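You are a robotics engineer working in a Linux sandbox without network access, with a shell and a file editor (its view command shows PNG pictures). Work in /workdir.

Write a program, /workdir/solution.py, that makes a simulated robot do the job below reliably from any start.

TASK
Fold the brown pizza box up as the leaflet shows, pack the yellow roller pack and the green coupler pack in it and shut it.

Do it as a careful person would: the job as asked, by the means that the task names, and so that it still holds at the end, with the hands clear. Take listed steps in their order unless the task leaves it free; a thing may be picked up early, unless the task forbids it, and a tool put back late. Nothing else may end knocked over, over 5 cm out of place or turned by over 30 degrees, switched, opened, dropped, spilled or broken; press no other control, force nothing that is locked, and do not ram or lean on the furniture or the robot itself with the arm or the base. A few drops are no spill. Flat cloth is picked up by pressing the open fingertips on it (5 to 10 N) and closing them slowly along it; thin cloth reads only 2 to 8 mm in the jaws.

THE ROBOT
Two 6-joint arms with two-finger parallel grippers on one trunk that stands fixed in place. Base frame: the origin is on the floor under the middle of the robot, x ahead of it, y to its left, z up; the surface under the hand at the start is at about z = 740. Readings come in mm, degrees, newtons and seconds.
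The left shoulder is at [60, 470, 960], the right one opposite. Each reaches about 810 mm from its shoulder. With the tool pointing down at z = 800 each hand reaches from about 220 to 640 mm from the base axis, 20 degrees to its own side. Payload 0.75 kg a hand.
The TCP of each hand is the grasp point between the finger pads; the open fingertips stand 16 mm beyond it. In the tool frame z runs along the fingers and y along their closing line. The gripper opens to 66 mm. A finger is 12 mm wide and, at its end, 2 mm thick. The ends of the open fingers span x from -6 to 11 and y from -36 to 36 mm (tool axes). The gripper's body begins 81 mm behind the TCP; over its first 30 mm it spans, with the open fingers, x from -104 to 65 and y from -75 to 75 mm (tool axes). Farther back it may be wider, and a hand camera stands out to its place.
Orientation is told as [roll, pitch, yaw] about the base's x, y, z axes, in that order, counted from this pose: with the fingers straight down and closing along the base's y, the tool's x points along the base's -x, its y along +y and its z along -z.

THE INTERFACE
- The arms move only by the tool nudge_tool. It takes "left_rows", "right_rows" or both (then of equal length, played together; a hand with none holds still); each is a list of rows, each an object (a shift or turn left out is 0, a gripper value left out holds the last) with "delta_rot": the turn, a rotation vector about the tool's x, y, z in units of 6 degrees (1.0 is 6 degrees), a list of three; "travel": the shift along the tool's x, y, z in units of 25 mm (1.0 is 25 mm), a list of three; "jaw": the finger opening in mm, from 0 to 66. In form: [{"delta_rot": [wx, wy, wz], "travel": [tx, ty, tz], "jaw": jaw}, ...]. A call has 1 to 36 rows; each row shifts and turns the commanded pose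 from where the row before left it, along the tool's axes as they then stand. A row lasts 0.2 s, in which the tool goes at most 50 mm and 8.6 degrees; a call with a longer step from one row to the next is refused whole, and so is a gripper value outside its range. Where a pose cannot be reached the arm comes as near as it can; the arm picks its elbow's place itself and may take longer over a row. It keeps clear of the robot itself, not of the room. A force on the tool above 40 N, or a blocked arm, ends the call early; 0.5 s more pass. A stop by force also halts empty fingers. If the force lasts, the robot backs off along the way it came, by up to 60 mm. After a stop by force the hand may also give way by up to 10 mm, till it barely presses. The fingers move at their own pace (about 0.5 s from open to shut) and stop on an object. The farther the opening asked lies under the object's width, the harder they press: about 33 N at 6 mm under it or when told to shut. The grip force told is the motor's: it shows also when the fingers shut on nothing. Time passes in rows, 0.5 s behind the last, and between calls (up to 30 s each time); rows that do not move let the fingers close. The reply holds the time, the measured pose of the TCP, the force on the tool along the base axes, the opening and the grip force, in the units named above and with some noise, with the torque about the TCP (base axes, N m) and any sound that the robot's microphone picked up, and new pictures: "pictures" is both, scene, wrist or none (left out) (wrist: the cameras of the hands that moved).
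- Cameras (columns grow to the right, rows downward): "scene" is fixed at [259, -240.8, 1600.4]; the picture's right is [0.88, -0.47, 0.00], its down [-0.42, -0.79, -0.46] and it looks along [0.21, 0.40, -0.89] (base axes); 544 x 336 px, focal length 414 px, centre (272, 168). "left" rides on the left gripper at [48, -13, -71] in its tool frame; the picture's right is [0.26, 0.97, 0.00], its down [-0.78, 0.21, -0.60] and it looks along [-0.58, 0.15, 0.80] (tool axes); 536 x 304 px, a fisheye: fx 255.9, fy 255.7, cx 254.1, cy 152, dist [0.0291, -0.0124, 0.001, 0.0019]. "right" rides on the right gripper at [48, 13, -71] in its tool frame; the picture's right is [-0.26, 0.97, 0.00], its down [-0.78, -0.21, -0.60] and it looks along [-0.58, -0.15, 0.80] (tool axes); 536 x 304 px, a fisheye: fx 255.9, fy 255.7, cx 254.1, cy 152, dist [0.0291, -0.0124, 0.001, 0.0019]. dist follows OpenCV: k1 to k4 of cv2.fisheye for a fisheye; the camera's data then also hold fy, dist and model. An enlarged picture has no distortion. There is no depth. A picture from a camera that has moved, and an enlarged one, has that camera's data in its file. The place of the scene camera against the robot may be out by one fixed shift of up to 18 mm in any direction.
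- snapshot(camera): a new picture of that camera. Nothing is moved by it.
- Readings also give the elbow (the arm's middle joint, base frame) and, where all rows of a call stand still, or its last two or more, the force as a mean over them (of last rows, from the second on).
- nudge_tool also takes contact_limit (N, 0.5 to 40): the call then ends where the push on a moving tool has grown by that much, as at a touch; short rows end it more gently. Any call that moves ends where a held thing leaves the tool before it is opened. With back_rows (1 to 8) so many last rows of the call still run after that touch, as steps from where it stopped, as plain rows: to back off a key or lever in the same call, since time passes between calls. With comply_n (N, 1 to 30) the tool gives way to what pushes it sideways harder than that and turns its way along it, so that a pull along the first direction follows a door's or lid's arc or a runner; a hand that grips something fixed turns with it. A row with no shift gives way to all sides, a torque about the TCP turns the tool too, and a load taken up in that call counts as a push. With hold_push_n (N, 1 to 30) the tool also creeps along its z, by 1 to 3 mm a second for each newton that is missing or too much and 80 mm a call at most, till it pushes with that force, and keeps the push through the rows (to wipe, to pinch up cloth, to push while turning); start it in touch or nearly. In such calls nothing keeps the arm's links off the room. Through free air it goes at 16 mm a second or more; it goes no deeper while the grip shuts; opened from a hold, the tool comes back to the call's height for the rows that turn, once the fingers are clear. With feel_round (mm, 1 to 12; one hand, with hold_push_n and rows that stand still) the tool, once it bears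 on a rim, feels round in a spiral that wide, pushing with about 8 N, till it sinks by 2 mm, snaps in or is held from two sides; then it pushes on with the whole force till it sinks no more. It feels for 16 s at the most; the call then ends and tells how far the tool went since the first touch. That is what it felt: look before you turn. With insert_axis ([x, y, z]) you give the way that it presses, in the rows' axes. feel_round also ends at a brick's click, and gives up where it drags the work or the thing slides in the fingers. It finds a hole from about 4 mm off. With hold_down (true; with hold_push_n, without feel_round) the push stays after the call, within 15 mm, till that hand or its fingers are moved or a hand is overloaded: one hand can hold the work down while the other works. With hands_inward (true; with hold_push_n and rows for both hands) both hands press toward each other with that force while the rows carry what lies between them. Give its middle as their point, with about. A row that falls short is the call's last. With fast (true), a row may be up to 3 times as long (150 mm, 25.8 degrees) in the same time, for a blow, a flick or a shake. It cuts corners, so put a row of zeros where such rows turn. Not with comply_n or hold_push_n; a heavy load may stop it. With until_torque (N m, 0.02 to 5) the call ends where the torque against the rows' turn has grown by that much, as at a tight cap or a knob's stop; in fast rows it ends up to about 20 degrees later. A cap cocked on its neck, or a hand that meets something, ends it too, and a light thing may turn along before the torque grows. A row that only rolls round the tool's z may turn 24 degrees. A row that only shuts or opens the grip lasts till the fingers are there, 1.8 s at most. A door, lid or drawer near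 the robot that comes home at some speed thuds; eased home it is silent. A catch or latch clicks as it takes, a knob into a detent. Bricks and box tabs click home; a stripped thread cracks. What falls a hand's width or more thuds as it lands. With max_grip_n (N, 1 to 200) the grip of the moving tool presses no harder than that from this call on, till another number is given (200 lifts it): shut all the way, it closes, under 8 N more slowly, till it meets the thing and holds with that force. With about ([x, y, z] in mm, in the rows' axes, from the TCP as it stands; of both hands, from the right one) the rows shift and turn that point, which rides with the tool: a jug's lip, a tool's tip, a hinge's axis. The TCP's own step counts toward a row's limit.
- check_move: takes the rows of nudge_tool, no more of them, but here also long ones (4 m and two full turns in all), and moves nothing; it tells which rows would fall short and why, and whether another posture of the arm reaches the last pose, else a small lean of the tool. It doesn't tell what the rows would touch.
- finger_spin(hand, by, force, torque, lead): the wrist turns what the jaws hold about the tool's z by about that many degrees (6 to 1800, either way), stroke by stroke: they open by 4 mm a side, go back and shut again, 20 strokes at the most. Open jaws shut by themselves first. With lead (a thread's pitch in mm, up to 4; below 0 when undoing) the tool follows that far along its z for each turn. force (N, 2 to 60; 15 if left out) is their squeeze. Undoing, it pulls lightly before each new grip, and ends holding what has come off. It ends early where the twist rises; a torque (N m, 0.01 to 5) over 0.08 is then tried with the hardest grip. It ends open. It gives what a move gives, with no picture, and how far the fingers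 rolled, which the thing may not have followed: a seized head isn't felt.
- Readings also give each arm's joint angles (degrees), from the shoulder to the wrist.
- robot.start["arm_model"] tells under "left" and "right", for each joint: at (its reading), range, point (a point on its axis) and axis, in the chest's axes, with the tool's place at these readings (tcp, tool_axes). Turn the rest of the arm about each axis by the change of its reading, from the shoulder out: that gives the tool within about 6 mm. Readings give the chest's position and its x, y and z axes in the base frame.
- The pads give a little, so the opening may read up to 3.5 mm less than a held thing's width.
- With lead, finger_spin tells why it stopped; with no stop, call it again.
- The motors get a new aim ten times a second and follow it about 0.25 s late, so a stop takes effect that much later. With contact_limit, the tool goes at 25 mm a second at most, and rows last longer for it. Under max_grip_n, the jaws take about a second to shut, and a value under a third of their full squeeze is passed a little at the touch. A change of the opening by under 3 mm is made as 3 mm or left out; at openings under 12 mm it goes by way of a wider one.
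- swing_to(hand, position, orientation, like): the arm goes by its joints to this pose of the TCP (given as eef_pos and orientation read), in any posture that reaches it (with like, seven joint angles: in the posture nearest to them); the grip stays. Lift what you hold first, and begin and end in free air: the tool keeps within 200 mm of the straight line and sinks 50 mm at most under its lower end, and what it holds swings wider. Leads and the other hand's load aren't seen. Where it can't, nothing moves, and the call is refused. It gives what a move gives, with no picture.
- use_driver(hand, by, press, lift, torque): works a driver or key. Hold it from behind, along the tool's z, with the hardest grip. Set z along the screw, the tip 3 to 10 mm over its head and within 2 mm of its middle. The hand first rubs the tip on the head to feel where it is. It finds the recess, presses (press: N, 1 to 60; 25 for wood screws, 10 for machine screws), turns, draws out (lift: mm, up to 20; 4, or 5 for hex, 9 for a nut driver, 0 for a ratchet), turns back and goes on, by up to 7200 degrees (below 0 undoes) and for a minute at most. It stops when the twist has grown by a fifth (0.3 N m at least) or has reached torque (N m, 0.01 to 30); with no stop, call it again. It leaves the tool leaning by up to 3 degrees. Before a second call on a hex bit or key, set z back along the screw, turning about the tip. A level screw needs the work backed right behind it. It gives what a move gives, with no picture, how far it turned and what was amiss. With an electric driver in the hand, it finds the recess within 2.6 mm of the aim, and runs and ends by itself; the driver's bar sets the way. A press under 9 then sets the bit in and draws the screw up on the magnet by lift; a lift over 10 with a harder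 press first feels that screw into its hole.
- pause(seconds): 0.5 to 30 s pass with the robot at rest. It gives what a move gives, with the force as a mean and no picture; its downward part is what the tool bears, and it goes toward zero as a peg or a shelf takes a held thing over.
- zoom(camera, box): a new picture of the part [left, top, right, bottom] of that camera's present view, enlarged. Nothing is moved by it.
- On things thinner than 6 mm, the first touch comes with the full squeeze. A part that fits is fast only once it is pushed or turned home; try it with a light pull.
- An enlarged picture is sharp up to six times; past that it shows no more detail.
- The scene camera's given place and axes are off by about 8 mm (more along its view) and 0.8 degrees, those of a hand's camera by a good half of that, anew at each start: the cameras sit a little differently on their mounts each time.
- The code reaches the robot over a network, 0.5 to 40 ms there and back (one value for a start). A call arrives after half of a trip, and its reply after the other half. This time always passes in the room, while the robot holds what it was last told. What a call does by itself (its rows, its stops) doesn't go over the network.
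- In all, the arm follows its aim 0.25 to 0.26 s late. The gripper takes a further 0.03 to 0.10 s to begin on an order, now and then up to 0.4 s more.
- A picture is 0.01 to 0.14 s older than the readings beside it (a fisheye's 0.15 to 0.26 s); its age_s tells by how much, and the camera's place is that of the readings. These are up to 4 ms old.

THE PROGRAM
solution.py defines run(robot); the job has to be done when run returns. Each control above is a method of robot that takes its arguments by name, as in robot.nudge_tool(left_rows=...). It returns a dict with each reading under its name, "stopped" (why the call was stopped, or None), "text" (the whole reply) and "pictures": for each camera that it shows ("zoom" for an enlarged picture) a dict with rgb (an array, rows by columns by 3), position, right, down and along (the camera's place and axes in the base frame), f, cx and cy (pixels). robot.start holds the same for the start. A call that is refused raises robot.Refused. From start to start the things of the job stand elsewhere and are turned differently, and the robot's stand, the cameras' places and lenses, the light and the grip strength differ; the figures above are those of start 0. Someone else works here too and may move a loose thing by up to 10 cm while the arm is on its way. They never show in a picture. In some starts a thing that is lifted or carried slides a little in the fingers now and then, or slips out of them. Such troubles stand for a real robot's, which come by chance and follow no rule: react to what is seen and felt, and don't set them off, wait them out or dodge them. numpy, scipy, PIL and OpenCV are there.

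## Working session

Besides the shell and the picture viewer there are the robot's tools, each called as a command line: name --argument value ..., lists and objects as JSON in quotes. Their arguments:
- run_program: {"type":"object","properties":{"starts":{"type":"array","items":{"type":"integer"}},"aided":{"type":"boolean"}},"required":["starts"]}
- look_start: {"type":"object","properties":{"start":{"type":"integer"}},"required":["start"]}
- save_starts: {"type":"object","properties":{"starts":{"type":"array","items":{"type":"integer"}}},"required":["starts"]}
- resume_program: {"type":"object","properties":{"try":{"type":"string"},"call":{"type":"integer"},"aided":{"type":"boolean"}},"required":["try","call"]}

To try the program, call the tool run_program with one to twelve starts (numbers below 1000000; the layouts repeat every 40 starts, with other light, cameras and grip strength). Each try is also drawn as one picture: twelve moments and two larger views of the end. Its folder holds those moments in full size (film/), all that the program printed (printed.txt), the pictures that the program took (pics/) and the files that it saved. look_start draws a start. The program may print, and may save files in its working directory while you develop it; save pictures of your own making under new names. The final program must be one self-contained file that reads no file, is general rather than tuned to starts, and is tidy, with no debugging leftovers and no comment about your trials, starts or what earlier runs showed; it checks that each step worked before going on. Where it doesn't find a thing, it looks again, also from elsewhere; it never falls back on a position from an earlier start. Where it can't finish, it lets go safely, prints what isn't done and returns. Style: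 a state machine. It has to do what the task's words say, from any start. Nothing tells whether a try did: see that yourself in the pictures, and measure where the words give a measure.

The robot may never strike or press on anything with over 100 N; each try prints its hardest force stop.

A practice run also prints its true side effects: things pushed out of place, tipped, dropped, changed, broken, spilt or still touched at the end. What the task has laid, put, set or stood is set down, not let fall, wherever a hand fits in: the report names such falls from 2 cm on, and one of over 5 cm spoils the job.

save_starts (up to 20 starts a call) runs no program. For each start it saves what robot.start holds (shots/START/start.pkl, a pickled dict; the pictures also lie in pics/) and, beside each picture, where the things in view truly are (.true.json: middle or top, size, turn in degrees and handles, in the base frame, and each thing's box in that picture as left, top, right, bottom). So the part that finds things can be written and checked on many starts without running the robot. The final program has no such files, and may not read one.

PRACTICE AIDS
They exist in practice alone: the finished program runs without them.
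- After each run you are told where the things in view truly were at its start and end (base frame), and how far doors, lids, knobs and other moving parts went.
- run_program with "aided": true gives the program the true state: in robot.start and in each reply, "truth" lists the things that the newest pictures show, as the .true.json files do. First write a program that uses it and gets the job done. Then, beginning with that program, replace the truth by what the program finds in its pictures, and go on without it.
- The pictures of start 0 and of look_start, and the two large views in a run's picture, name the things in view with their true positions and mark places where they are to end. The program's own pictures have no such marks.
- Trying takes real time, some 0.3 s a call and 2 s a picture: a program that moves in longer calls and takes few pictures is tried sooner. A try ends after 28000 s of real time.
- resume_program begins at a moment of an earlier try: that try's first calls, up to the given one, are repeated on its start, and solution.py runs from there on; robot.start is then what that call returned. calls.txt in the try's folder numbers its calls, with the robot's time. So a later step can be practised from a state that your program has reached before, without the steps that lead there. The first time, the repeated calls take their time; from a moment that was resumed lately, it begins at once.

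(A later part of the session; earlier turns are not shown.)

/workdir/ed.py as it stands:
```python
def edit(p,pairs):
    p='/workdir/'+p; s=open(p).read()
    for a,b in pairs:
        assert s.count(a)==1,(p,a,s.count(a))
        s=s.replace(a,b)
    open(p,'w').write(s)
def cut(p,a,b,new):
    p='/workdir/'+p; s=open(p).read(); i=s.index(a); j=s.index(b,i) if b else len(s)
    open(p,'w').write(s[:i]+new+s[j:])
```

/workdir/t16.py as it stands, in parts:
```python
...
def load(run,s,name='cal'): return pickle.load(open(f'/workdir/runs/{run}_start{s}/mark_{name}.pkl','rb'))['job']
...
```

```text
truly, parts that move: brown pizza box left side turns from 90 (shut) to 0 (open) degrees: 0 at the start, 0 to 149.1 on the way, 89.7 at the end; brown pizza box left front ear turns from 90 (shut) to 0 (open) degrees: 0 at the start, -36.9 to 147.4 on the way, 89.6 at the end; brown pizza box inner wall turns from 90 (shut) to 0 (open) degrees: 0 at the start, -0.1 to 109.7 on the way, 98.6 at the end; brown pizza box front wall turns from 90 (shut) to 0 (open) degrees: 0 at the start, 0 to 90.6 on the way, 89.5 at the end; brown pizza box wall top turns from 90 (shut) to 0 (open) degrees: 0 at the start, 0 to 97.4 on the way, 80.5 at the end; brown pizza box left back ear turns from 90 (shut) to 0 (open) degrees: -0 at the start, -36.8 to 159.3 on the way, 89.5 at the end; brown pizza box right front ear turns from 90 (shut) to 0 (open) degrees: -0 at the start, -69.6 to 144.2 on the way, 89.6 at the end; brown pizza box back wall turns from 90 (shut) to 0 (open) degrees: 0.2 at the start, -0.9 to 90.5 on the way, 87.8 at the end
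The box is folded, packed and shut.

start 46: the program ran to its end; ended at 1624 s after 931 calls; force stops 0; side effects: none; picture: runs/094_start46/film.png
truly, at the start (base frame, mm): brown pizza box middle [380.0, 127.0, 741.0], turned -5.0 degrees; yellow roller pack middle [556.0, -203.0, 757.0], turned 99.0 degrees; brown pizza box inside top [381.0, 128.0, 743.0], turned -5.0 degrees; green coupler pack middle [448.0, -220.0, 757.0], turned 99.0 degrees; brown pizza box left side middle [263.0, 136.0, 741.0], turned to -0.0 degrees (shut 90.0, open 0.0); brown pizza box left front ear middle [254.0, 29.0, 741.0], turned to -0.0 degrees (shut 90.0, open 0.0); brown pizza box inner wall middle [366.0, -40.0, 741.0], turned to -0.0 degrees (shut 90.0, open 0.0); brown pizza box left back ear middle [272.0, 244.0, 741.0], turned to 0.0 degrees (shut 90.0, open 0.0); brown pizza box wall top middle [369.0, -11.0, 741.0], turned to -0.0 degrees (shut 90.0, open 0.0); brown pizza box front wall middle [371.0, 19.0, 741.0], turned to -0.0 degrees (shut 90.0, open 0.0); brown pizza box back wall middle [389.0, 234.0, 741.0], turned to -0.0 degrees (shut 90.0, open 0.0); small plywood board middle [502.0, -212.0, 744.0], turned 99.0 degrees; brown pizza box left lid wing middle [291.0, 349.0, 741.0], turned to 0.0 degrees (shut 90.0, open 0.0); brown pizza box right front ear middle [489.0, 10.0, 741.0], turned to -0.0 degrees (shut 90.0, open 0.0); brown pizza box right side middle [498.0, 117.0, 741.0], turned to 0.0 degrees (shut 90.0, open 0.0); brown pizza box lid middle [398.0, 337.0, 741.0], turned to 0.0 degrees (shut 90.0, open 0.0)
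truly, at the end (base frame, mm): brown pizza box middle [394.0, 9.0, 741.0], turned 1.0 degrees; brown pizza box wall top middle [396.0, -70.0, 795.0], turned to 80.4 degrees (shut 90.0, open 0.0); small plywood board middle [502.0, -211.0, 744.0], turned 99.0 degrees; brown pizza box front wall middle [396.0, -73.0, 768.0], turned to 89.6 degrees (shut 90.0, open 0.0); brown pizza box inner wall middle [396.0, -66.0, 770.0], turned to 98.7 degrees (shut 90.0, open 0.0); brown pizza box lid flap middle [396.0, -61.0, 767.0], turned to 85.7 degrees (shut 90.0, open 0.0); cross coupler middle [595.0, -385.0, 753.0], turned -45.0 degrees; brown pizza box lid middle [394.0, 16.0, 792.0], turned to 94.1 degrees (shut 90.0, open 0.0); brown pizza box left side middle [303.0, 7.0, 768.0], turned to 89.6 degrees (shut 90.0, open 0.0); brown pizza box left lid wing middle [308.0, 11.0, 771.0], turned to 93.7 degrees (shut 90.0, open 0.0); brown pizza box right lid wing middle [481.0, 15.0, 771.0], turned to 91.2 degrees (shut 90.0, open 0.0); brown pizza box right side middle [486.0, 11.0, 768.0], turned to 89.9 degrees (shut 90.0, open 0.0); teal gear motor middle [595.0, -486.0, 758.0], turned -90.0 degrees; brown pizza box left back ear middle [330.0, 86.0, 768.0], turned to 89.5 degrees (shut 90.0, open 0.0); brown pizza box back wall middle [392.0, 91.0, 768.0], turned to 87.7 degrees (shut 90.0, open 0.0); pin rack middle [690.0, -425.0, 747.0], turned -90.0 degrees
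truly, parts that move: brown pizza box left side turns from 90 (shut) to 0 (open) degrees: -0 at the start, -0 to 149.6 on the way, 89.6 at the end; brown pizza box left front ear turns from 90 (shut) to 0 (open) degrees: -0 at the start, -38.9 to 146.5 on the way, 89.6 at the end; brown pizza box inner wall turns from 90 (shut) to 0 (open) degrees: -0 at the start, -0 to 109.1 on the way, 98.7 at the end; brown pizza box left back ear turns from 90 (shut) to 0 (open) degrees: 0 at the start, -38.8 to 160.1 on the way, 89.5 at the end; brown pizza box wall top turns from 90 (shut) to 0 (open) degrees: -0 at the start, -0 to 97.3 on the way, 80.4 at the end; brown pizza box front wall turns from 90 (shut) to 0 (open) degrees: -0 at the start, -0 to 90.6 on the way, 89.6 at the end; brown pizza box back wall turns from 90 (shut) to 0 (open) degrees: -0 at the start, -1.5 to 90.5 on the way, 87.7 at the end; brown pizza box left lid wing turns from 90 (shut) to 0 (open) degrees: 0 at the start, 0 to 161.6 on the way, 93.7 at the end
While packing the packs: the yellow roller pack slipped out of the jaws
The box is folded, packed and shut.

start 48: the program ran to its end; ended at 1617 s after 936 calls; force stops 0; side effects: none; picture: runs/094_start48/film.png
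truly, at the start (base frame, mm): brown pizza box middle [350.0, 140.0, 741.0], turned 10.0 degrees; yellow roller pack middle [349.0, -165.0, 757.0], turned -82.0 degrees; brown pizza box inside top [350.0, 141.0, 743.0], turned 10.0 degrees; green coupler pack middle [458.0, -150.0, 757.0], turned -82.0 degrees; small plywood board middle [403.0, -158.0, 744.0], turned -82.0 degrees; brown pizza box front wall middle [368.0, 33.0, 741.0], turned to -0.0 degrees (shut 90.0, open 0.0); brown pizza box left side middle [234.0, 120.0, 741.0], turned to -0.0 degrees (shut 90.0, open 0.0); brown pizza box inner wall middle [378.0, -26.0, 741.0], turned to -0.0 degrees (shut 90.0, open 0.0); brown pizza box wall top middle [373.0, 3.0, 741.0], turned to -0.0 degrees (shut 90.0, open 0.0); brown pizza box left front ear middle [252.0, 14.0, 741.0], turned to -0.0 degrees (shut 90.0, open 0.0); brown pizza box back wall middle [332.0, 246.0, 741.0], turned to -0.0 degrees (shut 90.0, open 0.0); brown pizza box right side middle [467.0, 159.0, 741.0], turned to 0.0 degrees (shut 90.0, open 0.0); brown pizza box right front ear middle [485.0, 53.0, 741.0], turned to -0.0 degrees (shut 90.0, open 0.0); brown pizza box left back ear middle [216.0, 226.0, 741.0], turned to 0.0 degrees (shut 90.0, open 0.0); brown pizza box right back ear middle [449.0, 265.0, 741.0], turned to 0.0 degrees (shut 90.0, open 0.0); cross coupler middle [545.0, -335.0, 753.0], turned -45.0 degrees
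truly, at the end (base frame, mm): brown pizza box middle [319.0, 45.0, 741.0], turned -1.0 degrees; small plywood board middle [403.0, -158.0, 744.0], turned -82.0 degrees; brown pizza box wall top middle [317.0, -34.0, 795.0], turned to 83.2 degrees (shut 90.0, open 0.0); cross coupler middle [545.0, -335.0, 753.0], turned -45.0 degrees; brown pizza box front wall middle [317.0, -37.0, 768.0], turned to 89.5 degrees (shut 90.0, open 0.0); brown pizza box inner wall middle [317.0, -30.0, 769.0], turned to 96.0 degrees (shut 90.0, open 0.0); brown pizza box lid flap middle [317.0, -26.0, 766.0], turned to 85.1 degrees (shut 90.0, open 0.0); teal gear motor middle [545.0, -436.0, 758.0], turned -90.0 degrees; brown pizza box lid middle [319.0, 52.0, 791.0], turned to 94.7 degrees (shut 90.0, open 0.0); nylon spacer middle [640.0, -330.0, 758.0], turned -90.0 degrees; nylon spacer middle [640.0, -360.0, 758.0], turned -90.0 degrees; brown pizza box right side middle [411.0, 42.0, 768.0], turned to 90.0 degrees (shut 90.0, open 0.0); brown pizza box left side middle [228.0, 47.0, 768.0], turned to 91.4 degrees (shut 90.0, open 0.0); brown pizza box right lid wing middle [406.0, 47.0, 771.0], turned to 91.1 degrees (shut 90.0, open 0.0); brown pizza box left lid wing middle [234.0, 51.0, 771.0], turned to 93.7 degrees (shut 90.0, open 0.0); brass thumb nut middle [640.0, -390.0, 754.0], turned -90.0 degrees
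truly, parts that move: brown pizza box front wall turns from 90 (shut) to 0 (open) degrees: -0 at the start, -0 to 90.6 on the way, 89.5 at the end; brown pizza box left side turns from 90 (shut) to 0 (open) degrees: -0 at the start, -0 to 160.3 on the way, 91.4 at the end; brown pizza box inner wall turns from 90 (shut) to 0 (open) degrees: -0 at the start, -0 to 109.7 on the way, 96 at the end; brown pizza box wall top turns from 90 (shut) to 0 (open) degrees: -0 at the start, -0 to 97.7 on the way, 83.2 at the end; brown pizza box left front ear turns from 90 (shut) to 0 (open) degrees: -0 at the start, -76.2 to 146.5 on the way, 89.6 at the end; brown pizza box back wall turns from 90 (shut) to 0 (open) degrees: -0 at the start, -0.9 to 90.5 on the way, 87.8 at the end; brown pizza box right side turns from 90 (shut) to 0 (open) degrees: 0 at the start, 0 to 158.6 on the way, 90 at the end; brown pizza box right front ear turns from 90 (shut) to 0 (open) degrees: -0 at the start, -69.6 to 148.5 on the way, 89.6 at the end
The box is folded, packed and shut.

start 51: the program ran to its end; ended at 1529 s after 866 calls; force stops 0; side effects: none; picture: runs/094_start51/film.png
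truly, at the start (base frame, mm): brown pizza box middle [332.0, 77.0, 741.0], turned 7.0 degrees; yellow roller pack middle [467.0, -276.0, 757.0], turned 65.0 degrees; brown pizza box inside top [332.0, 78.0, 743.0], turned 7.0 degrees; green coupler pack middle [367.0, -231.0, 757.0], turned 65.0 degrees; brown pizza box right side middle [450.0, 92.0, 741.0], turned to -0.0 degrees (shut 90.0, open 0.0); brown pizza box back wall middle [318.0, 184.0, 741.0], turned to -0.0 degrees (shut 90.0, open 0.0); brown pizza box front wall middle [347.0, -31.0, 741.0], turned to -0.0 degrees (shut 90.0, open 0.0); small plywood board middle [417.0, -253.0, 744.0], turned 65.0 degrees; brown pizza box left side middle [215.0, 61.0, 741.0], turned to -0.0 degrees (shut 90.0, open 0.0); brown pizza box wall top middle [350.0, -60.0, 741.0], turned to -0.0 degrees (shut 90.0, open 0.0); brown pizza box right back ear middle [436.0, 199.0, 741.0], turned to 0.0 degrees (shut 90.0, open 0.0); brown pizza box right front ear middle [464.0, -15.0, 741.0], turned to -0.0 degrees (shut 90.0, open 0.0); brown pizza box left back ear middle [201.0, 168.0, 741.0], turned to 0.0 degrees (shut 90.0, open 0.0); brown pizza box inner wall middle [354.0, -90.0, 741.0], turned to -0.0 degrees (shut 90.0, open 0.0); brown pizza box left front ear middle [229.0, -45.0, 741.0], turned to -0.0 degrees (shut 90.0, open 0.0); brown pizza box lid middle [305.0, 286.0, 741.0], turned to 0.0 degrees (shut 90.0, open 0.0)
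truly, at the end (base frame, mm): brown pizza box middle [325.0, 5.0, 741.0], turned 0.0 degrees; yellow roller pack middle [291.0, 12.0, 751.0], turned 89.0 degrees; brown pizza box inside top [325.0, 7.0, 743.0], turned 0.0 degrees; green coupler pack middle [356.0, 11.0, 751.0], turned 90.0 degrees; small plywood board middle [417.0, -253.0, 744.0], turned 65.0 degrees; brown pizza box wall top middle [324.0, -74.0, 795.0], turned to 82.0 degrees (shut 90.0, open 0.0); brown pizza box right back ear middle [387.0, 83.0, 768.0], turned to 89.5 degrees (shut 90.0, open 0.0); brown pizza box front wall middle [324.0, -77.0, 768.0], turned to 89.5 degrees (shut 90.0, open 0.0); brown pizza box back wall middle [325.0, 88.0, 768.0], turned to 87.8 degrees (shut 90.0, open 0.0); brown pizza box inner wall middle [324.0, -70.0, 769.0], turned to 97.2 degrees (shut 90.0, open 0.0); brown pizza box lid flap middle [324.0, -65.0, 766.0], turned to 85.1 degrees (shut 90.0, open 0.0); brown pizza box left back ear middle [263.0, 84.0, 768.0], turned to 89.7 degrees (shut 90.0, open 0.0); brown pizza box lid middle [325.0, 12.0, 791.0], turned to 94.7 degrees (shut 90.0, open 0.0); brown pizza box right lid wing middle [411.0, 9.0, 771.0], turned to 90.7 degrees (shut 90.0, open 0.0); cross coupler middle [545.0, -435.0, 753.0], turned -45.0 degrees; brown pizza box right side middle [416.0, 4.0, 768.0], turned to 90.2 degrees (shut 90.0, open 0.0)
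truly, parts that move: brown pizza box right side turns from 90 (shut) to 0 (open) degrees: -0 at the start, -0 to 158.8 on the way, 90.2 at the end; brown pizza box back wall turns from 90 (shut) to 0 (open) degrees: -0 at the start, -0.6 to 90.5 on the way, 87.8 at the end; brown pizza box front wall turns from 90 (shut) to 0 (open) degrees: -0 at the start, -0 to 90.6 on the way, 89.5 at the end; brown pizza box left side turns from 90 (shut) to 0 (open) degrees: -0 at the start, -0 to 150.3 on the way, 89.7 at the end; brown pizza box wall top turns from 90 (shut) to 0 (open) degrees: -0 at the start, -0 to 97.3 on the way, 82 at the end; brown pizza box right back ear turns from 90 (shut) to 0 (open) degrees: 0 at the start, -70.9 to 154.8 on the way, 89.5 at the end; brown pizza box right front ear turns from 90 (shut) to 0 (open) degrees: -0 at the start, -71 to 148.1 on the way, 89.6 at the end; brown pizza box left back ear turns from 90 (shut) to 0 (open) degrees: 0 at the start, -41.7 to 159.1 on the way, 89.7 at the end
The box is folded, packed and shut.

start 52: the program ran to its end; ended at 1631 s after 888 calls; force stops 0; side effects: none; picture: runs/094_start52/film.png
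truly, at the start (base frame, mm): brown pizza box middle [462.0, -4.0, 741.0], turned -2.0 degrees; yellow roller pack middle [428.0, -255.0, 757.0], turned -96.0 degrees; brown pizza box inside top [462.0, -2.0, 743.0], turned -2.0 degrees; green coupler pack middle [538.0, -267.0, 757.0], turned -96.0 degrees; small plywood board middle [483.0, -261.0, 744.0], turned -96.0 degrees; brown pizza box left back ear middle [348.0, 108.0, 741.0], turned to 0.0 degrees (shut 90.0, open 0.0); brown pizza box inner wall middle [457.0, -171.0, 741.0], turned to -0.0 degrees (shut 90.0, open 0.0); brown pizza box left side middle [344.0, 0.0, 741.0], turned to 0.0 degrees (shut 90.0, open 0.0); brown pizza box wall top middle [458.0, -142.0, 741.0], turned to -0.0 degrees (shut 90.0, open 0.0); brown pizza box back wall middle [466.0, 105.0, 741.0], turned to -0.0 degrees (shut 90.0, open 0.0); brown pizza box left lid wing middle [362.0, 214.0, 741.0], turned to 0.0 degrees (shut 90.0, open 0.0); brown pizza box front wall middle [459.0, -112.0, 741.0], turned to -0.0 degrees (shut 90.0, open 0.0); brown pizza box left front ear middle [341.0, -107.0, 741.0], turned to -0.0 degrees (shut 90.0, open 0.0); brown pizza box lid middle [469.0, 207.0, 741.0], turned to 0.0 degrees (shut 90.0, open 0.0); cross coupler middle [595.0, -485.0, 753.0], turned -45.0 degrees; brown pizza box right front ear middle [577.0, -115.0, 741.0], turned to -0.0 degrees (shut 90.0, open 0.0)
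truly, at the end (base frame, mm): brown pizza box middle [390.0, 5.0, 741.0], turned -1.0 degrees
truly, parts that move: brown pizza box left back ear turns from 90 (shut) to 0 (open) degrees: 0 at the start, -67.4 to 153.3 on the way, 89.5 at the end; brown pizza box inner wall turns from 90 (shut) to 0 (open) degrees: -0 at the start, -0 to 109.6 on the way, 93.7 at the end; brown pizza box left side turns from 90 (shut) to 0 (open) degrees: 0 at the start, 0 to 157.7 on the way, 90.1 at the end; brown pizza box wall top turns from 90 (shut) to 0 (open) degrees: -0 at the start, -0.2 to 97.5 on the way, 85.5 at the end; brown pizza box back wall turns from 90 (shut) to 0 (open) degrees: -0 at the start, -0.8 to 90.5 on the way, 87.8 at the end; brown pizza box left lid wing turns from 90 (shut) to 0 (open) degrees: 0 at the start, 0 to 157.8 on the way, 91.7 at the end; brown pizza box front wall turns from 90 (shut) to 0 (open) degrees: -0 at the start, -0 to 90.6 on the way, 89.5 at the end; brown pizza box left front ear turns from 90 (shut) to 0 (open) degrees: -0 at the start, -67.4 to 147.7 on the way, 89.6 at the end
The box is folded, packed and shut.

start 53: the program ran to its end; ended at 1538 s after 897 calls; force stops 0; side effects: none; picture: runs/094_start53/film.png
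truly, at the start (base frame, mm): brown pizza box middle [352.0, 67.0, 741.0], turned 20.0 degrees; yellow roller pack middle [361.0, -277.0, 757.0], turned -87.0 degrees; brown pizza box inside top [352.0, 69.0, 743.0], turned 20.0 degrees; green coupler pack middle [471.0, -271.0, 757.0], turned -87.0 degrees; brown pizza box back wall middle [315.0, 169.0, 741.0], turned to -0.0 degrees (shut 90.0, open 0.0); small plywood board middle [416.0, -274.0, 744.0], turned -87.0 degrees; brown pizza box left side middle [242.0, 26.0, 741.0], turned to -0.0 degrees (shut 90.0, open 0.0); brown pizza box right side middle [463.0, 108.0, 741.0], turned to -0.0 degrees (shut 90.0, open 0.0); brown pizza box left back ear middle [205.0, 127.0, 741.0], turned to 0.0 degrees (shut 90.0, open 0.0); brown pizza box right back ear middle [426.0, 209.0, 741.0], turned to 0.0 degrees (shut 90.0, open 0.0); brown pizza box inner wall middle [410.0, -90.0, 741.0], turned to -0.0 degrees (shut 90.0, open 0.0); brown pizza box front wall middle [390.0, -34.0, 741.0], turned to -0.0 degrees (shut 90.0, open 0.0); brown pizza box lid middle [279.0, 266.0, 741.0], turned to -0.0 degrees (shut 90.0, open 0.0); brown pizza box wall top middle [400.0, -62.0, 741.0], turned to -0.0 degrees (shut 90.0, open 0.0); brown pizza box left front ear middle [279.0, -74.0, 741.0], turned to -0.0 degrees (shut 90.0, open 0.0); brown pizza box right front ear middle [500.0, 7.0, 741.0], turned to -0.0 degrees (shut 90.0, open 0.0)
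truly, at the end (base frame, mm): brown pizza box middle [390.0, 8.0, 741.0], turned 1.0 degrees; yellow roller pack middle [356.0, 15.0, 751.0], turned -90.0 degrees; brown pizza box inside top [390.0, 10.0, 743.0], turned 1.0 degrees; green coupler pack middle [421.0, 19.0, 751.0], turned -89.0 degrees; small plywood board middle [416.0, -274.0, 744.0], turned -87.0 degrees; brown pizza box wall top middle [391.0, -70.0, 795.0], turned to 89.9 degrees (shut 90.0, open 0.0); brown pizza box front wall middle [391.0, -73.0, 768.0], turned to 89.5 degrees (shut 90.0, open 0.0); brown pizza box inner wall middle [391.0, -66.0, 768.0], turned to 89.3 degrees (shut 90.0, open 0.0); brown pizza box lid flap middle [391.0, -62.0, 766.0], turned to 85.3 degrees (shut 90.0, open 0.0); cross coupler middle [545.0, -435.0, 753.0], turned -45.0 degrees; brown pizza box lid middle [390.0, 15.0, 791.0], turned to 94.5 degrees (shut 90.0, open 0.0); brown pizza box left side middle [299.0, 7.0, 768.0], turned to 89.7 degrees (shut 90.0, open 0.0); brown pizza box left lid wing middle [305.0, 12.0, 771.0], turned to 94.1 degrees (shut 90.0, open 0.0); brown pizza box right side middle [482.0, 10.0, 768.0], turned to 89.9 degrees (shut 90.0, open 0.0); brown pizza box right lid wing middle [477.0, 14.0, 771.0], turned to 90.5 degrees (shut 90.0, open 0.0); teal gear motor middle [545.0, -536.0, 758.0], turned -90.0 degrees
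truly, parts that move: brown pizza box back wall turns from 90 (shut) to 0 (open) degrees: -0 at the start, -0.9 to 90.5 on the way, 87.8 at the end; brown pizza box left side turns from 90 (shut) to 0 (open) degrees: -0 at the start, -0 to 149.2 on the way, 89.7 at the end; brown pizza box right side turns from 90 (shut) to 0 (open) degrees: -0 at the start, -0 to 159.9 on the way, 89.9 at the end; brown pizza box left back ear turns from 90 (shut) to 0 (open) degrees: 0 at the start, -37.2 to 156.3 on the way, 89.5 at the end; brown pizza box right back ear turns from 90 (shut) to 0 (open) degrees: 0 at the start, -74.4 to 152.9 on the way, 89.5 at the end; brown pizza box inner wall turns from 90 (shut) to 0 (open) degrees: -0 at the start, -0 to 109 on the way, 89.3 at the end; brown pizza box front wall turns from 90 (shut) to 0 (open) degrees: -0 at the start, -0 to 90.5 on the way, 89.5 at the end; brown pizza box lid turns from 90 (shut) to 0 (open) degrees: -0 at the start, -0.1 to 94.5 on the way, 94.5 at the end
The box is folded, packed and shut.

start 55: the program ran to its end; ended at 1451 s after 827 calls; force stops 0; side effects: none; picture: runs/094_start55/film.png
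truly, at the start (base frame, mm): brown pizza box middle [318.0, 13.0, 741.0], turned 17.0 degrees; yellow roller pack middle [309.0, -328.0, 757.0], turned -95.0 degrees; brown pizza box inside top [317.0, 15.0, 743.0], turned 17.0 degrees; green coupler pack middle [418.0, -337.0, 757.0], turned -95.0 degrees; brown pizza box left side middle [205.0, -21.0, 741.0], turned to 0.0 degrees (shut 90.0, open 0.0); brown pizza box front wall middle [349.0, -91.0, 741.0], turned to -0.0 degrees (shut 90.0, open 0.0); small plywood board middle [363.0, -332.0, 744.0], turned -95.0 degrees; brown pizza box back wall middle [287.0, 117.0, 741.0], turned to -0.0 degrees (shut 90.0, open 0.0); brown pizza box left front ear middle [235.0, -124.0, 741.0], turned to -0.0 degrees (shut 90.0, open 0.0); brown pizza box wall top middle [357.0, -119.0, 741.0], turned to -0.0 degrees (shut 90.0, open 0.0); brown pizza box left back ear middle [174.0, 82.0, 741.0], turned to 0.0 degrees (shut 90.0, open 0.0); brown pizza box right side middle [431.0, 47.0, 741.0], turned to 0.0 degrees (shut 90.0, open 0.0); brown pizza box inner wall middle [366.0, -147.0, 741.0], turned to -0.0 degrees (shut 90.0, open 0.0); brown pizza box right front ear middle [462.0, -56.0, 741.0], turned to -0.0 degrees (shut 90.0, open 0.0); brown pizza box right back ear middle [400.0, 150.0, 741.0], turned to 0.0 degrees (shut 90.0, open 0.0); cross coupler middle [495.0, -485.0, 753.0], turned -45.0 degrees
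truly, at the end (base frame, mm): brown pizza box middle [314.0, 40.0, 741.0], turned 0.0 degrees; brown pizza box inside top [314.0, 42.0, 743.0], turned 0.0 degrees; small plywood board middle [363.0, -332.0, 744.0], turned -95.0 degrees; brown pizza box wall top middle [314.0, -38.0, 795.0], turned to 80.7 degrees (shut 90.0, open 0.0); brown pizza box front wall middle [314.0, -42.0, 768.0], turned to 89.5 degrees (shut 90.0, open 0.0); brown pizza box inner wall middle [314.0, -35.0, 769.0], turned to 98.4 degrees (shut 90.0, open 0.0); brown pizza box lid flap middle [314.0, -30.0, 766.0], turned to 85.1 degrees (shut 90.0, open 0.0); brown pizza box lid middle [314.0, 47.0, 791.0], turned to 94.7 degrees (shut 90.0, open 0.0); box leaflet middle [633.0, -44.0, 873.0], turned -85.0 degrees; brown pizza box right side middle [406.0, 40.0, 768.0], turned to 89.9 degrees (shut 90.0, open 0.0); brown pizza box right lid wing middle [401.0, 45.0, 771.0], turned to 91.6 degrees (shut 90.0, open 0.0); nylon spacer middle [590.0, -510.0, 758.0], turned -90.0 degrees; brown pizza box left side middle [223.0, 40.0, 768.0], turned to 89.7 degrees (shut 90.0, open 0.0); brown pizza box left lid wing middle [229.0, 45.0, 771.0], turned to 93.0 degrees (shut 90.0, open 0.0); teal gear motor middle [495.0, -586.0, 758.0], turned -90.0 degrees; pin rack middle [590.0, -525.0, 747.0], turned -90.0 degrees
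truly, parts that move: brown pizza box left side turns from 90 (shut) to 0 (open) degrees: 0 at the start, 0 to 153.6 on the way, 89.7 at the end; brown pizza box front wall turns from 90 (shut) to 0 (open) degrees: -0 at the start, -0 to 90.6 on the way, 89.5 at the end; brown pizza box back wall turns from 90 (shut) to 0 (open) degrees: -0 at the start, -1.1 to 90.5 on the way, 87.8 at the end; brown pizza box left front ear turns from 90 (shut) to 0 (open) degrees: -0 at the start, -54 to 147.1 on the way, 89.6 at the end; brown pizza box wall top turns from 90 (shut) to 0 (open) degrees: -0 at the start, -0 to 97.2 on the way, 80.7 at the end; brown pizza box left back ear turns from 90 (shut) to 0 (open) degrees: 0 at the start, -53.9 to 159.8 on the way, 89.5 at the end; brown pizza box right side turns from 90 (shut) to 0 (open) degrees: 0 at the start, 0 to 159 on the way, 89.9 at the end; brown pizza box inner wall turns from 90 (shut) to 0 (open) degrees: -0 at the start, -0 to 110.9 on the way, 98.4 at the end
The box is folded, packed and shut.

start 57: the program ran to its end; ended at 1566 s after 896 calls; force stops 0; side effects: none; picture: runs/094_start57/film.png
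truly, at the start (base frame, mm): brown pizza box middle [370.0, 78.0, 741.0], turned 19.0 degrees; yellow roller pack middle [376.0, -218.0, 757.0], turned -86.0 degrees; brown pizza box inside top [370.0, 79.0, 743.0], turned 19.0 degrees; green coupler pack middle [486.0, -212.0, 757.0], turned -86.0 degrees; small plywood board middle [431.0, -215.0, 744.0], turned -86.0 degrees; brown pizza box left side middle [259.0, 39.0, 741.0], turned to 0.0 degrees (shut 90.0, open 0.0); brown pizza box left front ear middle [295.0, -63.0, 741.0], turned to -0.0 degrees (shut 90.0, open 0.0); brown pizza box left back ear middle [223.0, 140.0, 741.0], turned to 0.0 degrees (shut 90.0, open 0.0); brown pizza box inner wall middle [426.0, -80.0, 741.0], turned to -0.0 degrees (shut 90.0, open 0.0); brown pizza box front wall middle [406.0, -24.0, 741.0], turned to -0.0 degrees (shut 90.0, open 0.0); cross coupler middle [545.0, -435.0, 753.0], turned -45.0 degrees; brown pizza box back wall middle [334.0, 180.0, 741.0], turned to -0.0 degrees (shut 90.0, open 0.0); brown pizza box wall top middle [416.0, -53.0, 741.0], turned to -0.0 degrees (shut 90.0, open 0.0); brown pizza box right side middle [482.0, 117.0, 741.0], turned to -0.0 degrees (shut 90.0, open 0.0); brown pizza box left lid wing middle [198.0, 245.0, 741.0], turned to 0.0 degrees (shut 90.0, open 0.0); brown pizza box right front ear middle [517.0, 15.0, 741.0], turned to -0.0 degrees (shut 90.0, open 0.0)
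truly, at the end (base frame, mm): brown pizza box middle [311.0, 44.0, 741.0], turned 0.0 degrees; small plywood board middle [431.0, -215.0, 744.0], turned -86.0 degrees; brown pizza box wall top middle [311.0, -35.0, 795.0], turned to 82.5 degrees (shut 90.0, open 0.0); brown pizza box front wall middle [311.0, -38.0, 768.0], turned to 89.5 degrees (shut 90.0, open 0.0); brown pizza box inner wall middle [311.0, -31.0, 769.0], turned to 96.7 degrees (shut 90.0, open 0.0); brown pizza box lid flap middle [311.0, -26.0, 766.0], turned to 85.1 degrees (shut 90.0, open 0.0); cross coupler middle [545.0, -435.0, 753.0], turned -45.0 degrees; brown pizza box lid middle [311.0, 51.0, 791.0], turned to 94.7 degrees (shut 90.0, open 0.0); brown pizza box right side middle [402.0, 44.0, 768.0], turned to 90.0 degrees (shut 90.0, open 0.0); brown pizza box right lid wing middle [398.0, 49.0, 771.0], turned to 88.9 degrees (shut 90.0, open 0.0); teal gear motor middle [545.0, -536.0, 758.0], turned -90.0 degrees; brown pizza box left lid wing middle [226.0, 49.0, 771.0], turned to 94.6 degrees (shut 90.0, open 0.0); brown pizza box left side middle [219.0, 44.0, 768.0], turned to 89.7 degrees (shut 90.0, open 0.0)
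truly, parts that move: brown pizza box left side turns from 90 (shut) to 0 (open) degrees: 0 at the start, 0 to 153 on the way, 89.7 at the end; brown pizza box left front ear turns from 90 (shut) to 0 (open) degrees: -0 at the start, -51.3 to 147.5 on the way, 89.6 at the end; brown pizza box left back ear turns from 90 (shut) to 0 (open) degrees: 0 at the start, -51.2 to 160 on the way, 89.6 at the end; brown pizza box inner wall turns from 90 (shut) to 0 (open) degrees: -0 at the start, -0 to 99.7 on the way, 96.7 at the end; brown pizza box front wall turns from 90 (shut) to 0 (open) degrees: -0 at the start, -0 to 90.6 on the way, 89.5 at the end; brown pizza box back wall turns from 90 (shut) to 0 (open) degrees: -0 at the start, -5.9 to 90.5 on the way, 87.8 at the end; brown pizza box wall top turns from 90 (shut) to 0 (open) degrees: -0 at the start, -0 to 97.4 on the way, 82.5 at the end; brown pizza box right side turns from 90 (shut) to 0 (open) degrees: -0 at the start, -0 to 159.4 on the way, 90 at the end
The box is folded, packed and shut.

start 59: the program ran to its end; ended at 1830 s after 1065 calls; force stops 0; side effects: none; picture: runs/094_start59/film.png
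truly, at the start (base frame, mm): brown pizza box middle [384.0, 115.0, 742.0], turned -14.0 degrees; yellow roller pack middle [385.0, -304.0, 757.0], turned 19.0 degrees; brown pizza box inside top [385.0, 117.0, 743.0], turned -14.0 degrees; green coupler pack middle [349.0, -199.0, 757.0], turned 19.0 degrees; brown pizza box left side middle [269.0, 144.0, 741.0], turned to 0.0 degrees (shut 90.0, open 0.0); brown pizza box left back ear middle [296.0, 248.0, 742.0], turned to -0.0 degrees (shut 90.0, open 0.0); brown pizza box back wall middle [410.0, 220.0, 742.0], turned to 0.1 degrees (shut 90.0, open 0.0); small plywood board middle [367.0, -251.0, 744.0], turned 19.0 degrees; brown pizza box left front ear middle [244.0, 39.0, 741.0], turned to 0.0 degrees (shut 90.0, open 0.0); brown pizza box front wall middle [358.0, 10.0, 742.0], turned to 0.0 degrees (shut 90.0, open 0.0); brown pizza box wall top middle [351.0, -19.0, 742.0], turned to -0.0 degrees (shut 90.0, open 0.0); brown pizza box right side middle [499.0, 87.0, 742.0], turned to -0.0 degrees (shut 90.0, open 0.0); brown pizza box inner wall middle [344.0, -47.0, 742.0], turned to -0.0 degrees (shut 90.0, open 0.0); brown pizza box left lid wing middle [332.0, 349.0, 742.0], turned to -0.0 degrees (shut 90.0, open 0.0); brown pizza box right back ear middle [525.0, 191.0, 742.0], turned to -0.0 degrees (shut 90.0, open 0.0); brown pizza box lid middle [435.0, 320.0, 742.0], turned to 0.2 degrees (shut 90.0, open 0.0)
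truly, at the end (base frame, mm): brown pizza box middle [388.0, 3.0, 741.0], turned 0.0 degrees; small plywood board middle [367.0, -252.0, 744.0], turned 19.0 degrees; brown pizza box wall top middle [388.0, -76.0, 795.0], turned to 89.8 degrees (shut 90.0, open 0.0); brown pizza box front wall middle [388.0, -79.0, 768.0], turned to 89.5 degrees (shut 90.0, open 0.0); brown pizza box lid flap middle [388.0, -68.0, 766.0], turned to 85.1 degrees (shut 90.0, open 0.0); cross coupler middle [545.0, -385.0, 753.0], turned -45.0 degrees; brown pizza box lid middle [388.0, 10.0, 791.0], turned to 94.7 degrees (shut 90.0, open 0.0); brown pizza box left side middle [297.0, 3.0, 768.0], turned to 89.7 degrees (shut 90.0, open 0.0); brown pizza box left lid wing middle [303.0, 7.0, 771.0], turned to 94.1 degrees (shut 90.0, open 0.0); teal gear motor middle [545.0, -486.0, 758.0], turned -90.0 degrees; brown pizza box right side middle [480.0, 2.0, 768.0], turned to 90.0 degrees (shut 90.0, open 0.0); brown pizza box right lid wing middle [475.0, 7.0, 771.0], turned to 90.0 degrees (shut 90.0, open 0.0); nylon spacer middle [640.0, -410.0, 758.0], turned -90.0 degrees; brass thumb nut middle [640.0, -440.0, 754.0], turned -90.0 degrees; pin rack middle [640.0, -425.0, 747.0], turned -90.0 degrees; brass thumb nut middle [640.0, -470.0, 754.0], turned -90.0 degrees
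truly, parts that move: brown pizza box left side turns from 90 (shut) to 0 (open) degrees: 0 at the start, 0 to 154.5 on the way, 89.7 at the end; brown pizza box left back ear turns from 90 (shut) to 0 (open) degrees: -0 at the start, -56.7 to 159.2 on the way, 89.5 at the end; brown pizza box back wall turns from 90 (shut) to 0 (open) degrees: 0.1 at the start, -1.1 to 90.5 on the way, 87.8 at the end; brown pizza box left front ear turns from 90 (shut) to 0 (open) degrees: 0 at the start, -56.7 to 147.8 on the way, 89.6 at the end; brown pizza box front wall turns from 90 (shut) to 0 (open) degrees: 0 at the start, 0 to 90.6 on the way, 89.5 at the end; brown pizza box wall top turns from 90 (shut) to 0 (open) degrees: -0 at the start, -0.2 to 97.5 on the way, 89.8 at the end; brown pizza box right side turns from 90 (shut) to 0 (open) degrees: -0 at the start, -0 to 159.8 on the way, 90 at the end; brown pizza box inner wall turns from 90 (shut) to 0 (open) degrees: -0 at the start, -0 to 109.5 on the way, 89.5 at the end
The box is folded, packed and shut.

start 60: the program ran to its end; ended at 1434 s after 809 calls; force stops 0; side effects: none; picture: runs/094_start60/film.png
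truly, at the start (base frame, mm): brown pizza box middle [401.0, 136.0, 741.0], turned 9.0 degrees; yellow roller pack middle [390.0, -226.0, 757.0], turned -91.0 degrees; brown pizza box inside top [401.0, 138.0, 743.0], turned 9.0 degrees; green coupler pack middle [500.0, -228.0, 757.0], turned -91.0 degrees; brown pizza box back wall middle [384.0, 243.0, 741.0], turned to -0.0 degrees (shut 90.0, open 0.0); brown pizza box left side middle [284.0, 118.0, 741.0], turned to 0.0 degrees (shut 90.0, open 0.0); brown pizza box left back ear middle [267.0, 224.0, 741.0], turned to 0.0 degrees (shut 90.0, open 0.0); small plywood board middle [445.0, -227.0, 744.0], turned -91.0 degrees; brown pizza box right side middle [518.0, 155.0, 741.0], turned to 0.0 degrees (shut 90.0, open 0.0); brown pizza box right back ear middle [500.0, 261.0, 741.0], turned to 0.0 degrees (shut 90.0, open 0.0); brown pizza box front wall middle [418.0, 29.0, 741.0], turned to -0.0 degrees (shut 90.0, open 0.0); brown pizza box lid middle [368.0, 345.0, 741.0], turned to 0.0 degrees (shut 90.0, open 0.0); brown pizza box left front ear middle [301.0, 12.0, 741.0], turned to -0.0 degrees (shut 90.0, open 0.0); brown pizza box wall top middle [423.0, 0.0, 741.0], turned to -0.0 degrees (shut 90.0, open 0.0); brown pizza box left lid wing middle [261.0, 331.0, 741.0], turned to 0.0 degrees (shut 90.0, open 0.0); brown pizza box right front ear middle [534.0, 49.0, 741.0], turned to -0.0 degrees (shut 90.0, open 0.0)
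truly, at the end (base frame, mm): brown pizza box middle [404.0, 7.0, 741.0], turned 2.0 degrees; small plywood board middle [445.0, -227.0, 744.0], turned -91.0 degrees; brown pizza box wall top middle [406.0, -72.0, 795.0], turned to 81.5 degrees (shut 90.0, open 0.0); brown pizza box front wall middle [407.0, -75.0, 768.0], turned to 89.5 degrees (shut 90.0, open 0.0); brown pizza box inner wall middle [406.0, -68.0, 769.0], turned to 97.7 degrees (shut 90.0, open 0.0); brown pizza box lid flap middle [406.0, -63.0, 766.0], turned to 85.1 degrees (shut 90.0, open 0.0); cross coupler middle [545.0, -385.0, 753.0], turned -45.0 degrees; brown pizza box lid middle [403.0, 14.0, 791.0], turned to 94.7 degrees (shut 90.0, open 0.0); brown pizza box left side middle [312.0, 3.0, 768.0], turned to 89.7 degrees (shut 90.0, open 0.0); brown pizza box left lid wing middle [318.0, 8.0, 771.0], turned to 93.1 degrees (shut 90.0, open 0.0); brown pizza box right lid wing middle [490.0, 14.0, 771.0], turned to 92.7 degrees (shut 90.0, open 0.0); brown pizza box right side middle [495.0, 10.0, 768.0], turned to 90.1 degrees (shut 90.0, open 0.0); pin rack middle [640.0, -425.0, 747.0], turned -90.0 degrees; brown pizza box left back ear middle [339.0, 83.0, 768.0], turned to 89.5 degrees (shut 90.0, open 0.0); brown pizza box back wall middle [401.0, 89.0, 768.0], turned to 87.8 degrees (shut 90.0, open 0.0)
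truly, parts that move: brown pizza box back wall turns from 90 (shut) to 0 (open) degrees: -0 at the start, -0.3 to 90.5 on the way, 87.8 at the end; brown pizza box left side turns from 90 (shut) to 0 (open) degrees: 0 at the start, 0 to 153 on the way, 89.7 at the end; brown pizza box left back ear turns from 90 (shut) to 0 (open) degrees: 0 at the start, -51.9 to 159.6 on the way, 89.5 at the end; brown pizza box right side turns from 90 (shut) to 0 (open) degrees: 0 at the start, 0 to 159.4 on the way, 90.1 at the end; brown pizza box right back ear turns from 90 (shut) to 0 (open) degrees: 0 at the start, -72.9 to 160.5 on the way, 89.5 at the end; brown pizza box front wall turns from 90 (shut) to 0 (open) degrees: -0 at the start, -0 to 90.5 on the way, 89.5 at the end; brown pizza box lid turns from 90 (shut) to 0 (open) degrees: 0 at the start, 0 to 94.7 on the way, 94.7 at the end; brown pizza box left front ear turns from 90 (shut) to 0 (open) degrees: -0 at the start, -52 to 147.5 on the way, 89.6 at the end
The box is folded, packed and shut.
```

```bash
cd /workdir; ls runs/094_start46 runs/094_start46/film; ls runs/094_start46/pics | tail -22 | tr '\n' ' '; tail -3 runs/094_start46/calls.txt | cut -c1-200; cat o_all.txt | grep -oE "^[0-9]+ |\*\*-?[0-9]+\*\*|XXX.*" | tr '\n' ' '
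```

```text
runs/094_start46:
calls.txt
film
film.png
pics
printed.txt
solution.py

runs/094_start46/film:
00_0s.png
01_47s.png
02_103s.png
03_147s.png
04_255s.png
05_403s.png
06_621s.png
07_810s.png
08_997s.png
09_1168s.png
10_1439s.png
11_1624s.png
927_right.json 927_right.png 932_zoom.json 932_zoom.png 933_zoom.json 933_zoom.png 934_zoom.json 934_zoom.png 936_zoom.json 936_zoom.png 937_zoom.json 937_zoom.png 943_zoom.json 943_zoom.png 944_zoom.json 944_zoom.png 988_zoom.json 988_zoom.png 989_zoom.json 989_zoom.png 990_zoom.json 990_zoom.png 929 1624.1 s zoom
930 1624.2 s zoom
931 1624.3 s zoom
25  XXX While raising the side walls and their ears: the hands cannot reach it 6 16  15  39  2  18  1  3  4  
```

```bash
cd /workdir && pgrep -af t18; wc -l o_all.txt; cat > chk.py <<'E'
"""for each start of a run: the box after packing, and at the end"""
import sys,glob,json,cv2,numpy as np
ims=[]
for r in sorted(glob.glob(f'runs/{sys.argv[1]}_start*'),key=lambda s:int(s.split('start')[1])):
    fs=sorted(glob.glob(r+'/pics/*.png'),key=lambda s:int(s.split('/')[-1].split('_')[0]))
    scene=[k for k,f in enumerate(fs) if 'zoom' in f and json.load(open(f[:-3]+'json'))['position'][2]>1450]
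    hand=max(k for k,f in enumerate(fs) if f.endswith(('right.png','left.png')))
    a=cv2.imread(fs[min([k for k in scene if k>hand]+[scene[-1]])]); b=cv2.imread(fs[scene[-1]])
    im=np.hstack([cv2.resize(x,(250,154),interpolation=cv2.INTER_AREA) for x in (a,b)]); cv2.putText(im,r.split('start')[1],(3,16),0,0.6,(0,0,255),2); ims.append(im)
ims+=[ims[0]*0]*(-len(ims)%3)
cv2.imwrite('view/m.png',np.vstack([np.hstack(ims[i:i+3]) for i in range(0,len(ims),3)]))
E
python3 chk.py 094
```

```text
35 o_all.txtTraceback (most recent call last):
  File "/workdir/chk.py", line 8, in <module>
    a=cv2.imread(fs[min([k for k in scene if k>hand]+[scene[-1]])]); b=cv2.imread(fs[scene[-1]])
                                                      ~~~~~^^^^
IndexError: list index out of range
```

View /workdir/view/m.png

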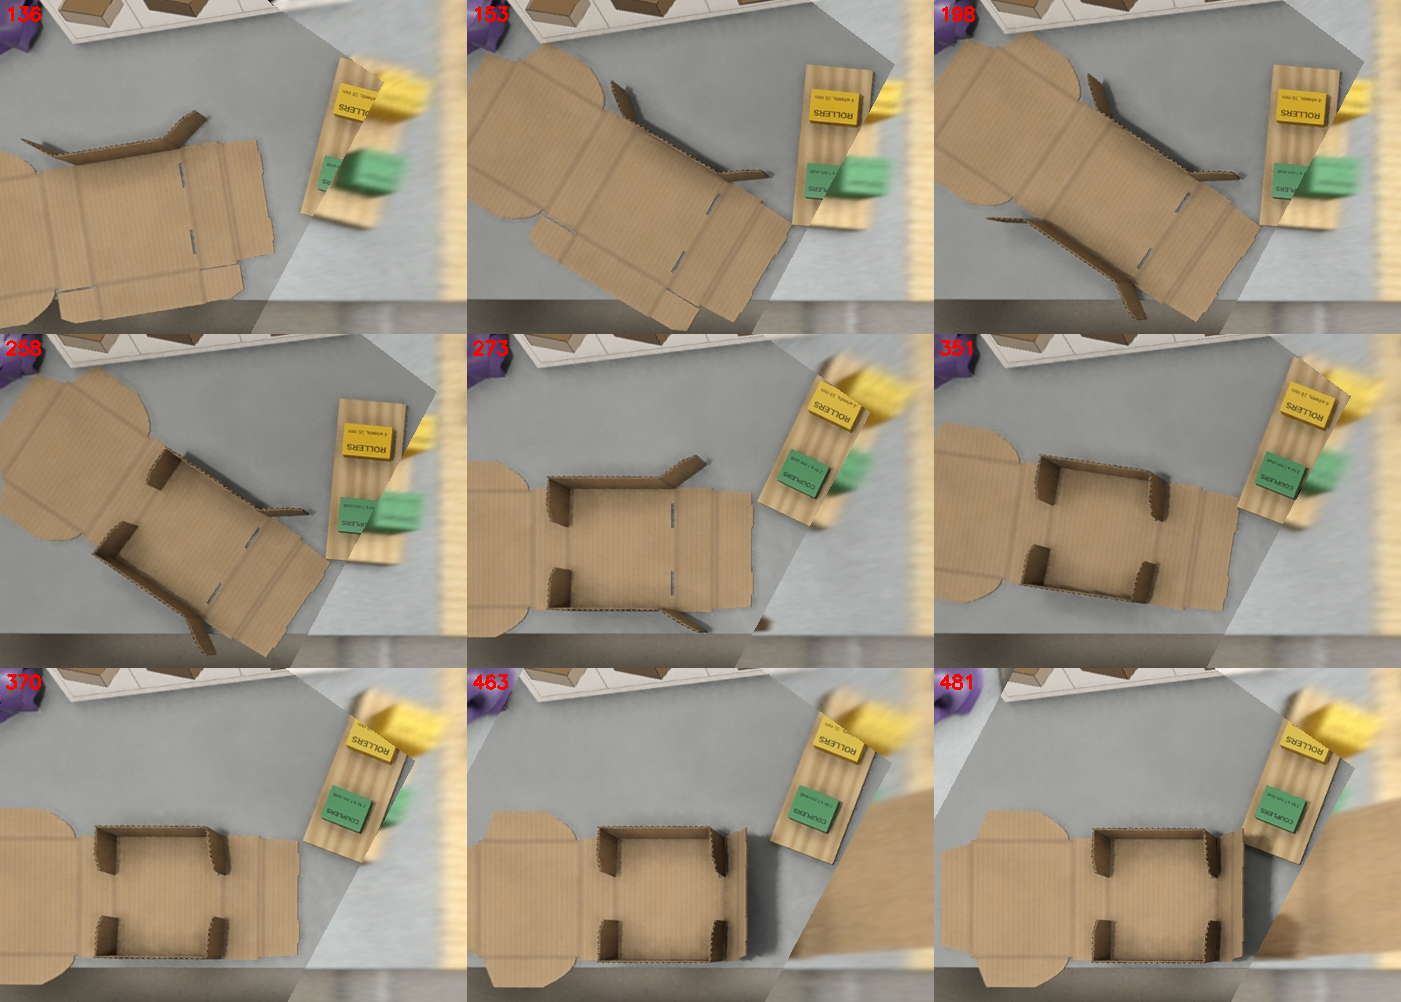

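```bash
cd /workdir && tail -c 900 o_all.txt; for r in runs/094*; do echo -n "$(ls $r/pics | wc -l) "; done; cat runs/094_start40/pics/$(ls runs/094_start40/pics | grep zoom.json | tail -3 | head -1) | head -c 400; ls runs/094_start40/pics | sort -n | tail -12 | tr '\n' ' '
```

```text
n
    action(*names)
    ~~~~~~^^^^^^^^
  File "/workdir/main.py", line 2382, in raise_wall
    self.step(works, Prop.on_floor(self.box), self.lift)
    ~~~~~~~~~^^^^^^^^^^^^^^^^^^^^^^^^^^^^^^^^^^^^^^^^^^^
  File "/workdir/t18.py", line 22, in step
    arm,work,hold=s.arrange(works,holds); s.box=work.outcome(s.box) if not isinstance(work,Curl) else Curl.locked(s.box); s.link.clicks+=isinstance(work,Curl); OUT.append(f"{abbr(work.creases[0])}:{arm.name[0]}{nt.cost:.0f}")
                  ~~~~~~~~~^^^^^^^^^^^^^
  File "/workdir/main.py", line 2051, in arrange
    self.relocate(place)
    ~~~~~~~~~~~~~^^^^^^^
  File "/workdir/t18.py", line 13, in relocate
    arm,move,places=s.planner.shifting(s.box,place); t=[v for k,v in s.T.items() if 'board' in k][0]
                                                       ~~~~~~~~~~~~~~~~~~~~~~~~~~~~~~~~~~~~~~~~~~^^^
IndexError: list index out of range
466 482 542 456 460 454 438 440 418 430 570 412 {"position": [-26.8, 791.9, 1333.9], "right": [-0.8376, -0.5463, 0.0], "down": [-0.3352, 0.5138, -0.7897], "along": [0.4314, -0.6614, -0.6135], "f": 1292.4, "cx": 335.5, "cy": 208.1, "age_s": 0.106}923_zoom.json 923_zoom.png 927_zoom.json 927_zoom.png 928_zoom.json 928_zoom.png 971_zoom.json 971_zoom.png 972_zoom.json 972_zoom.png 973_zoom.json 973_zoom.png 
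```

```bash
cd /workdir && python3 - <<'E'
from ed import edit
edit('chk.py',[("    scene=[k for k,f in enumerate(fs) if 'zoom' in f and json.load(open(f[:-3]+'json'))['position'][2]>1450]",
"    P=lambda f: json.load(open(f[:-3]+'json'))['position']; p=P([f for f in fs if 'scene' in f][0]); scene=[k for k,f in enumerate(fs) if 'zoom' in f and P(f)==p]")])
edit('t18.py',[("if 'board' in k][0]","if 'board' in k]+[dict(centre=(0,-900),yaw=0,size=(1,1))]; t=t[0]")])
E
python3 chk.py 094 && (nohup python3 t18.py 6 8 9 10 11 12 13 17 19 20 21 22 23 24 26 27 28 30 31 32 34 35 36 37 38 > o_all.txt 2>&1 &)
```

```text
(no output)
```

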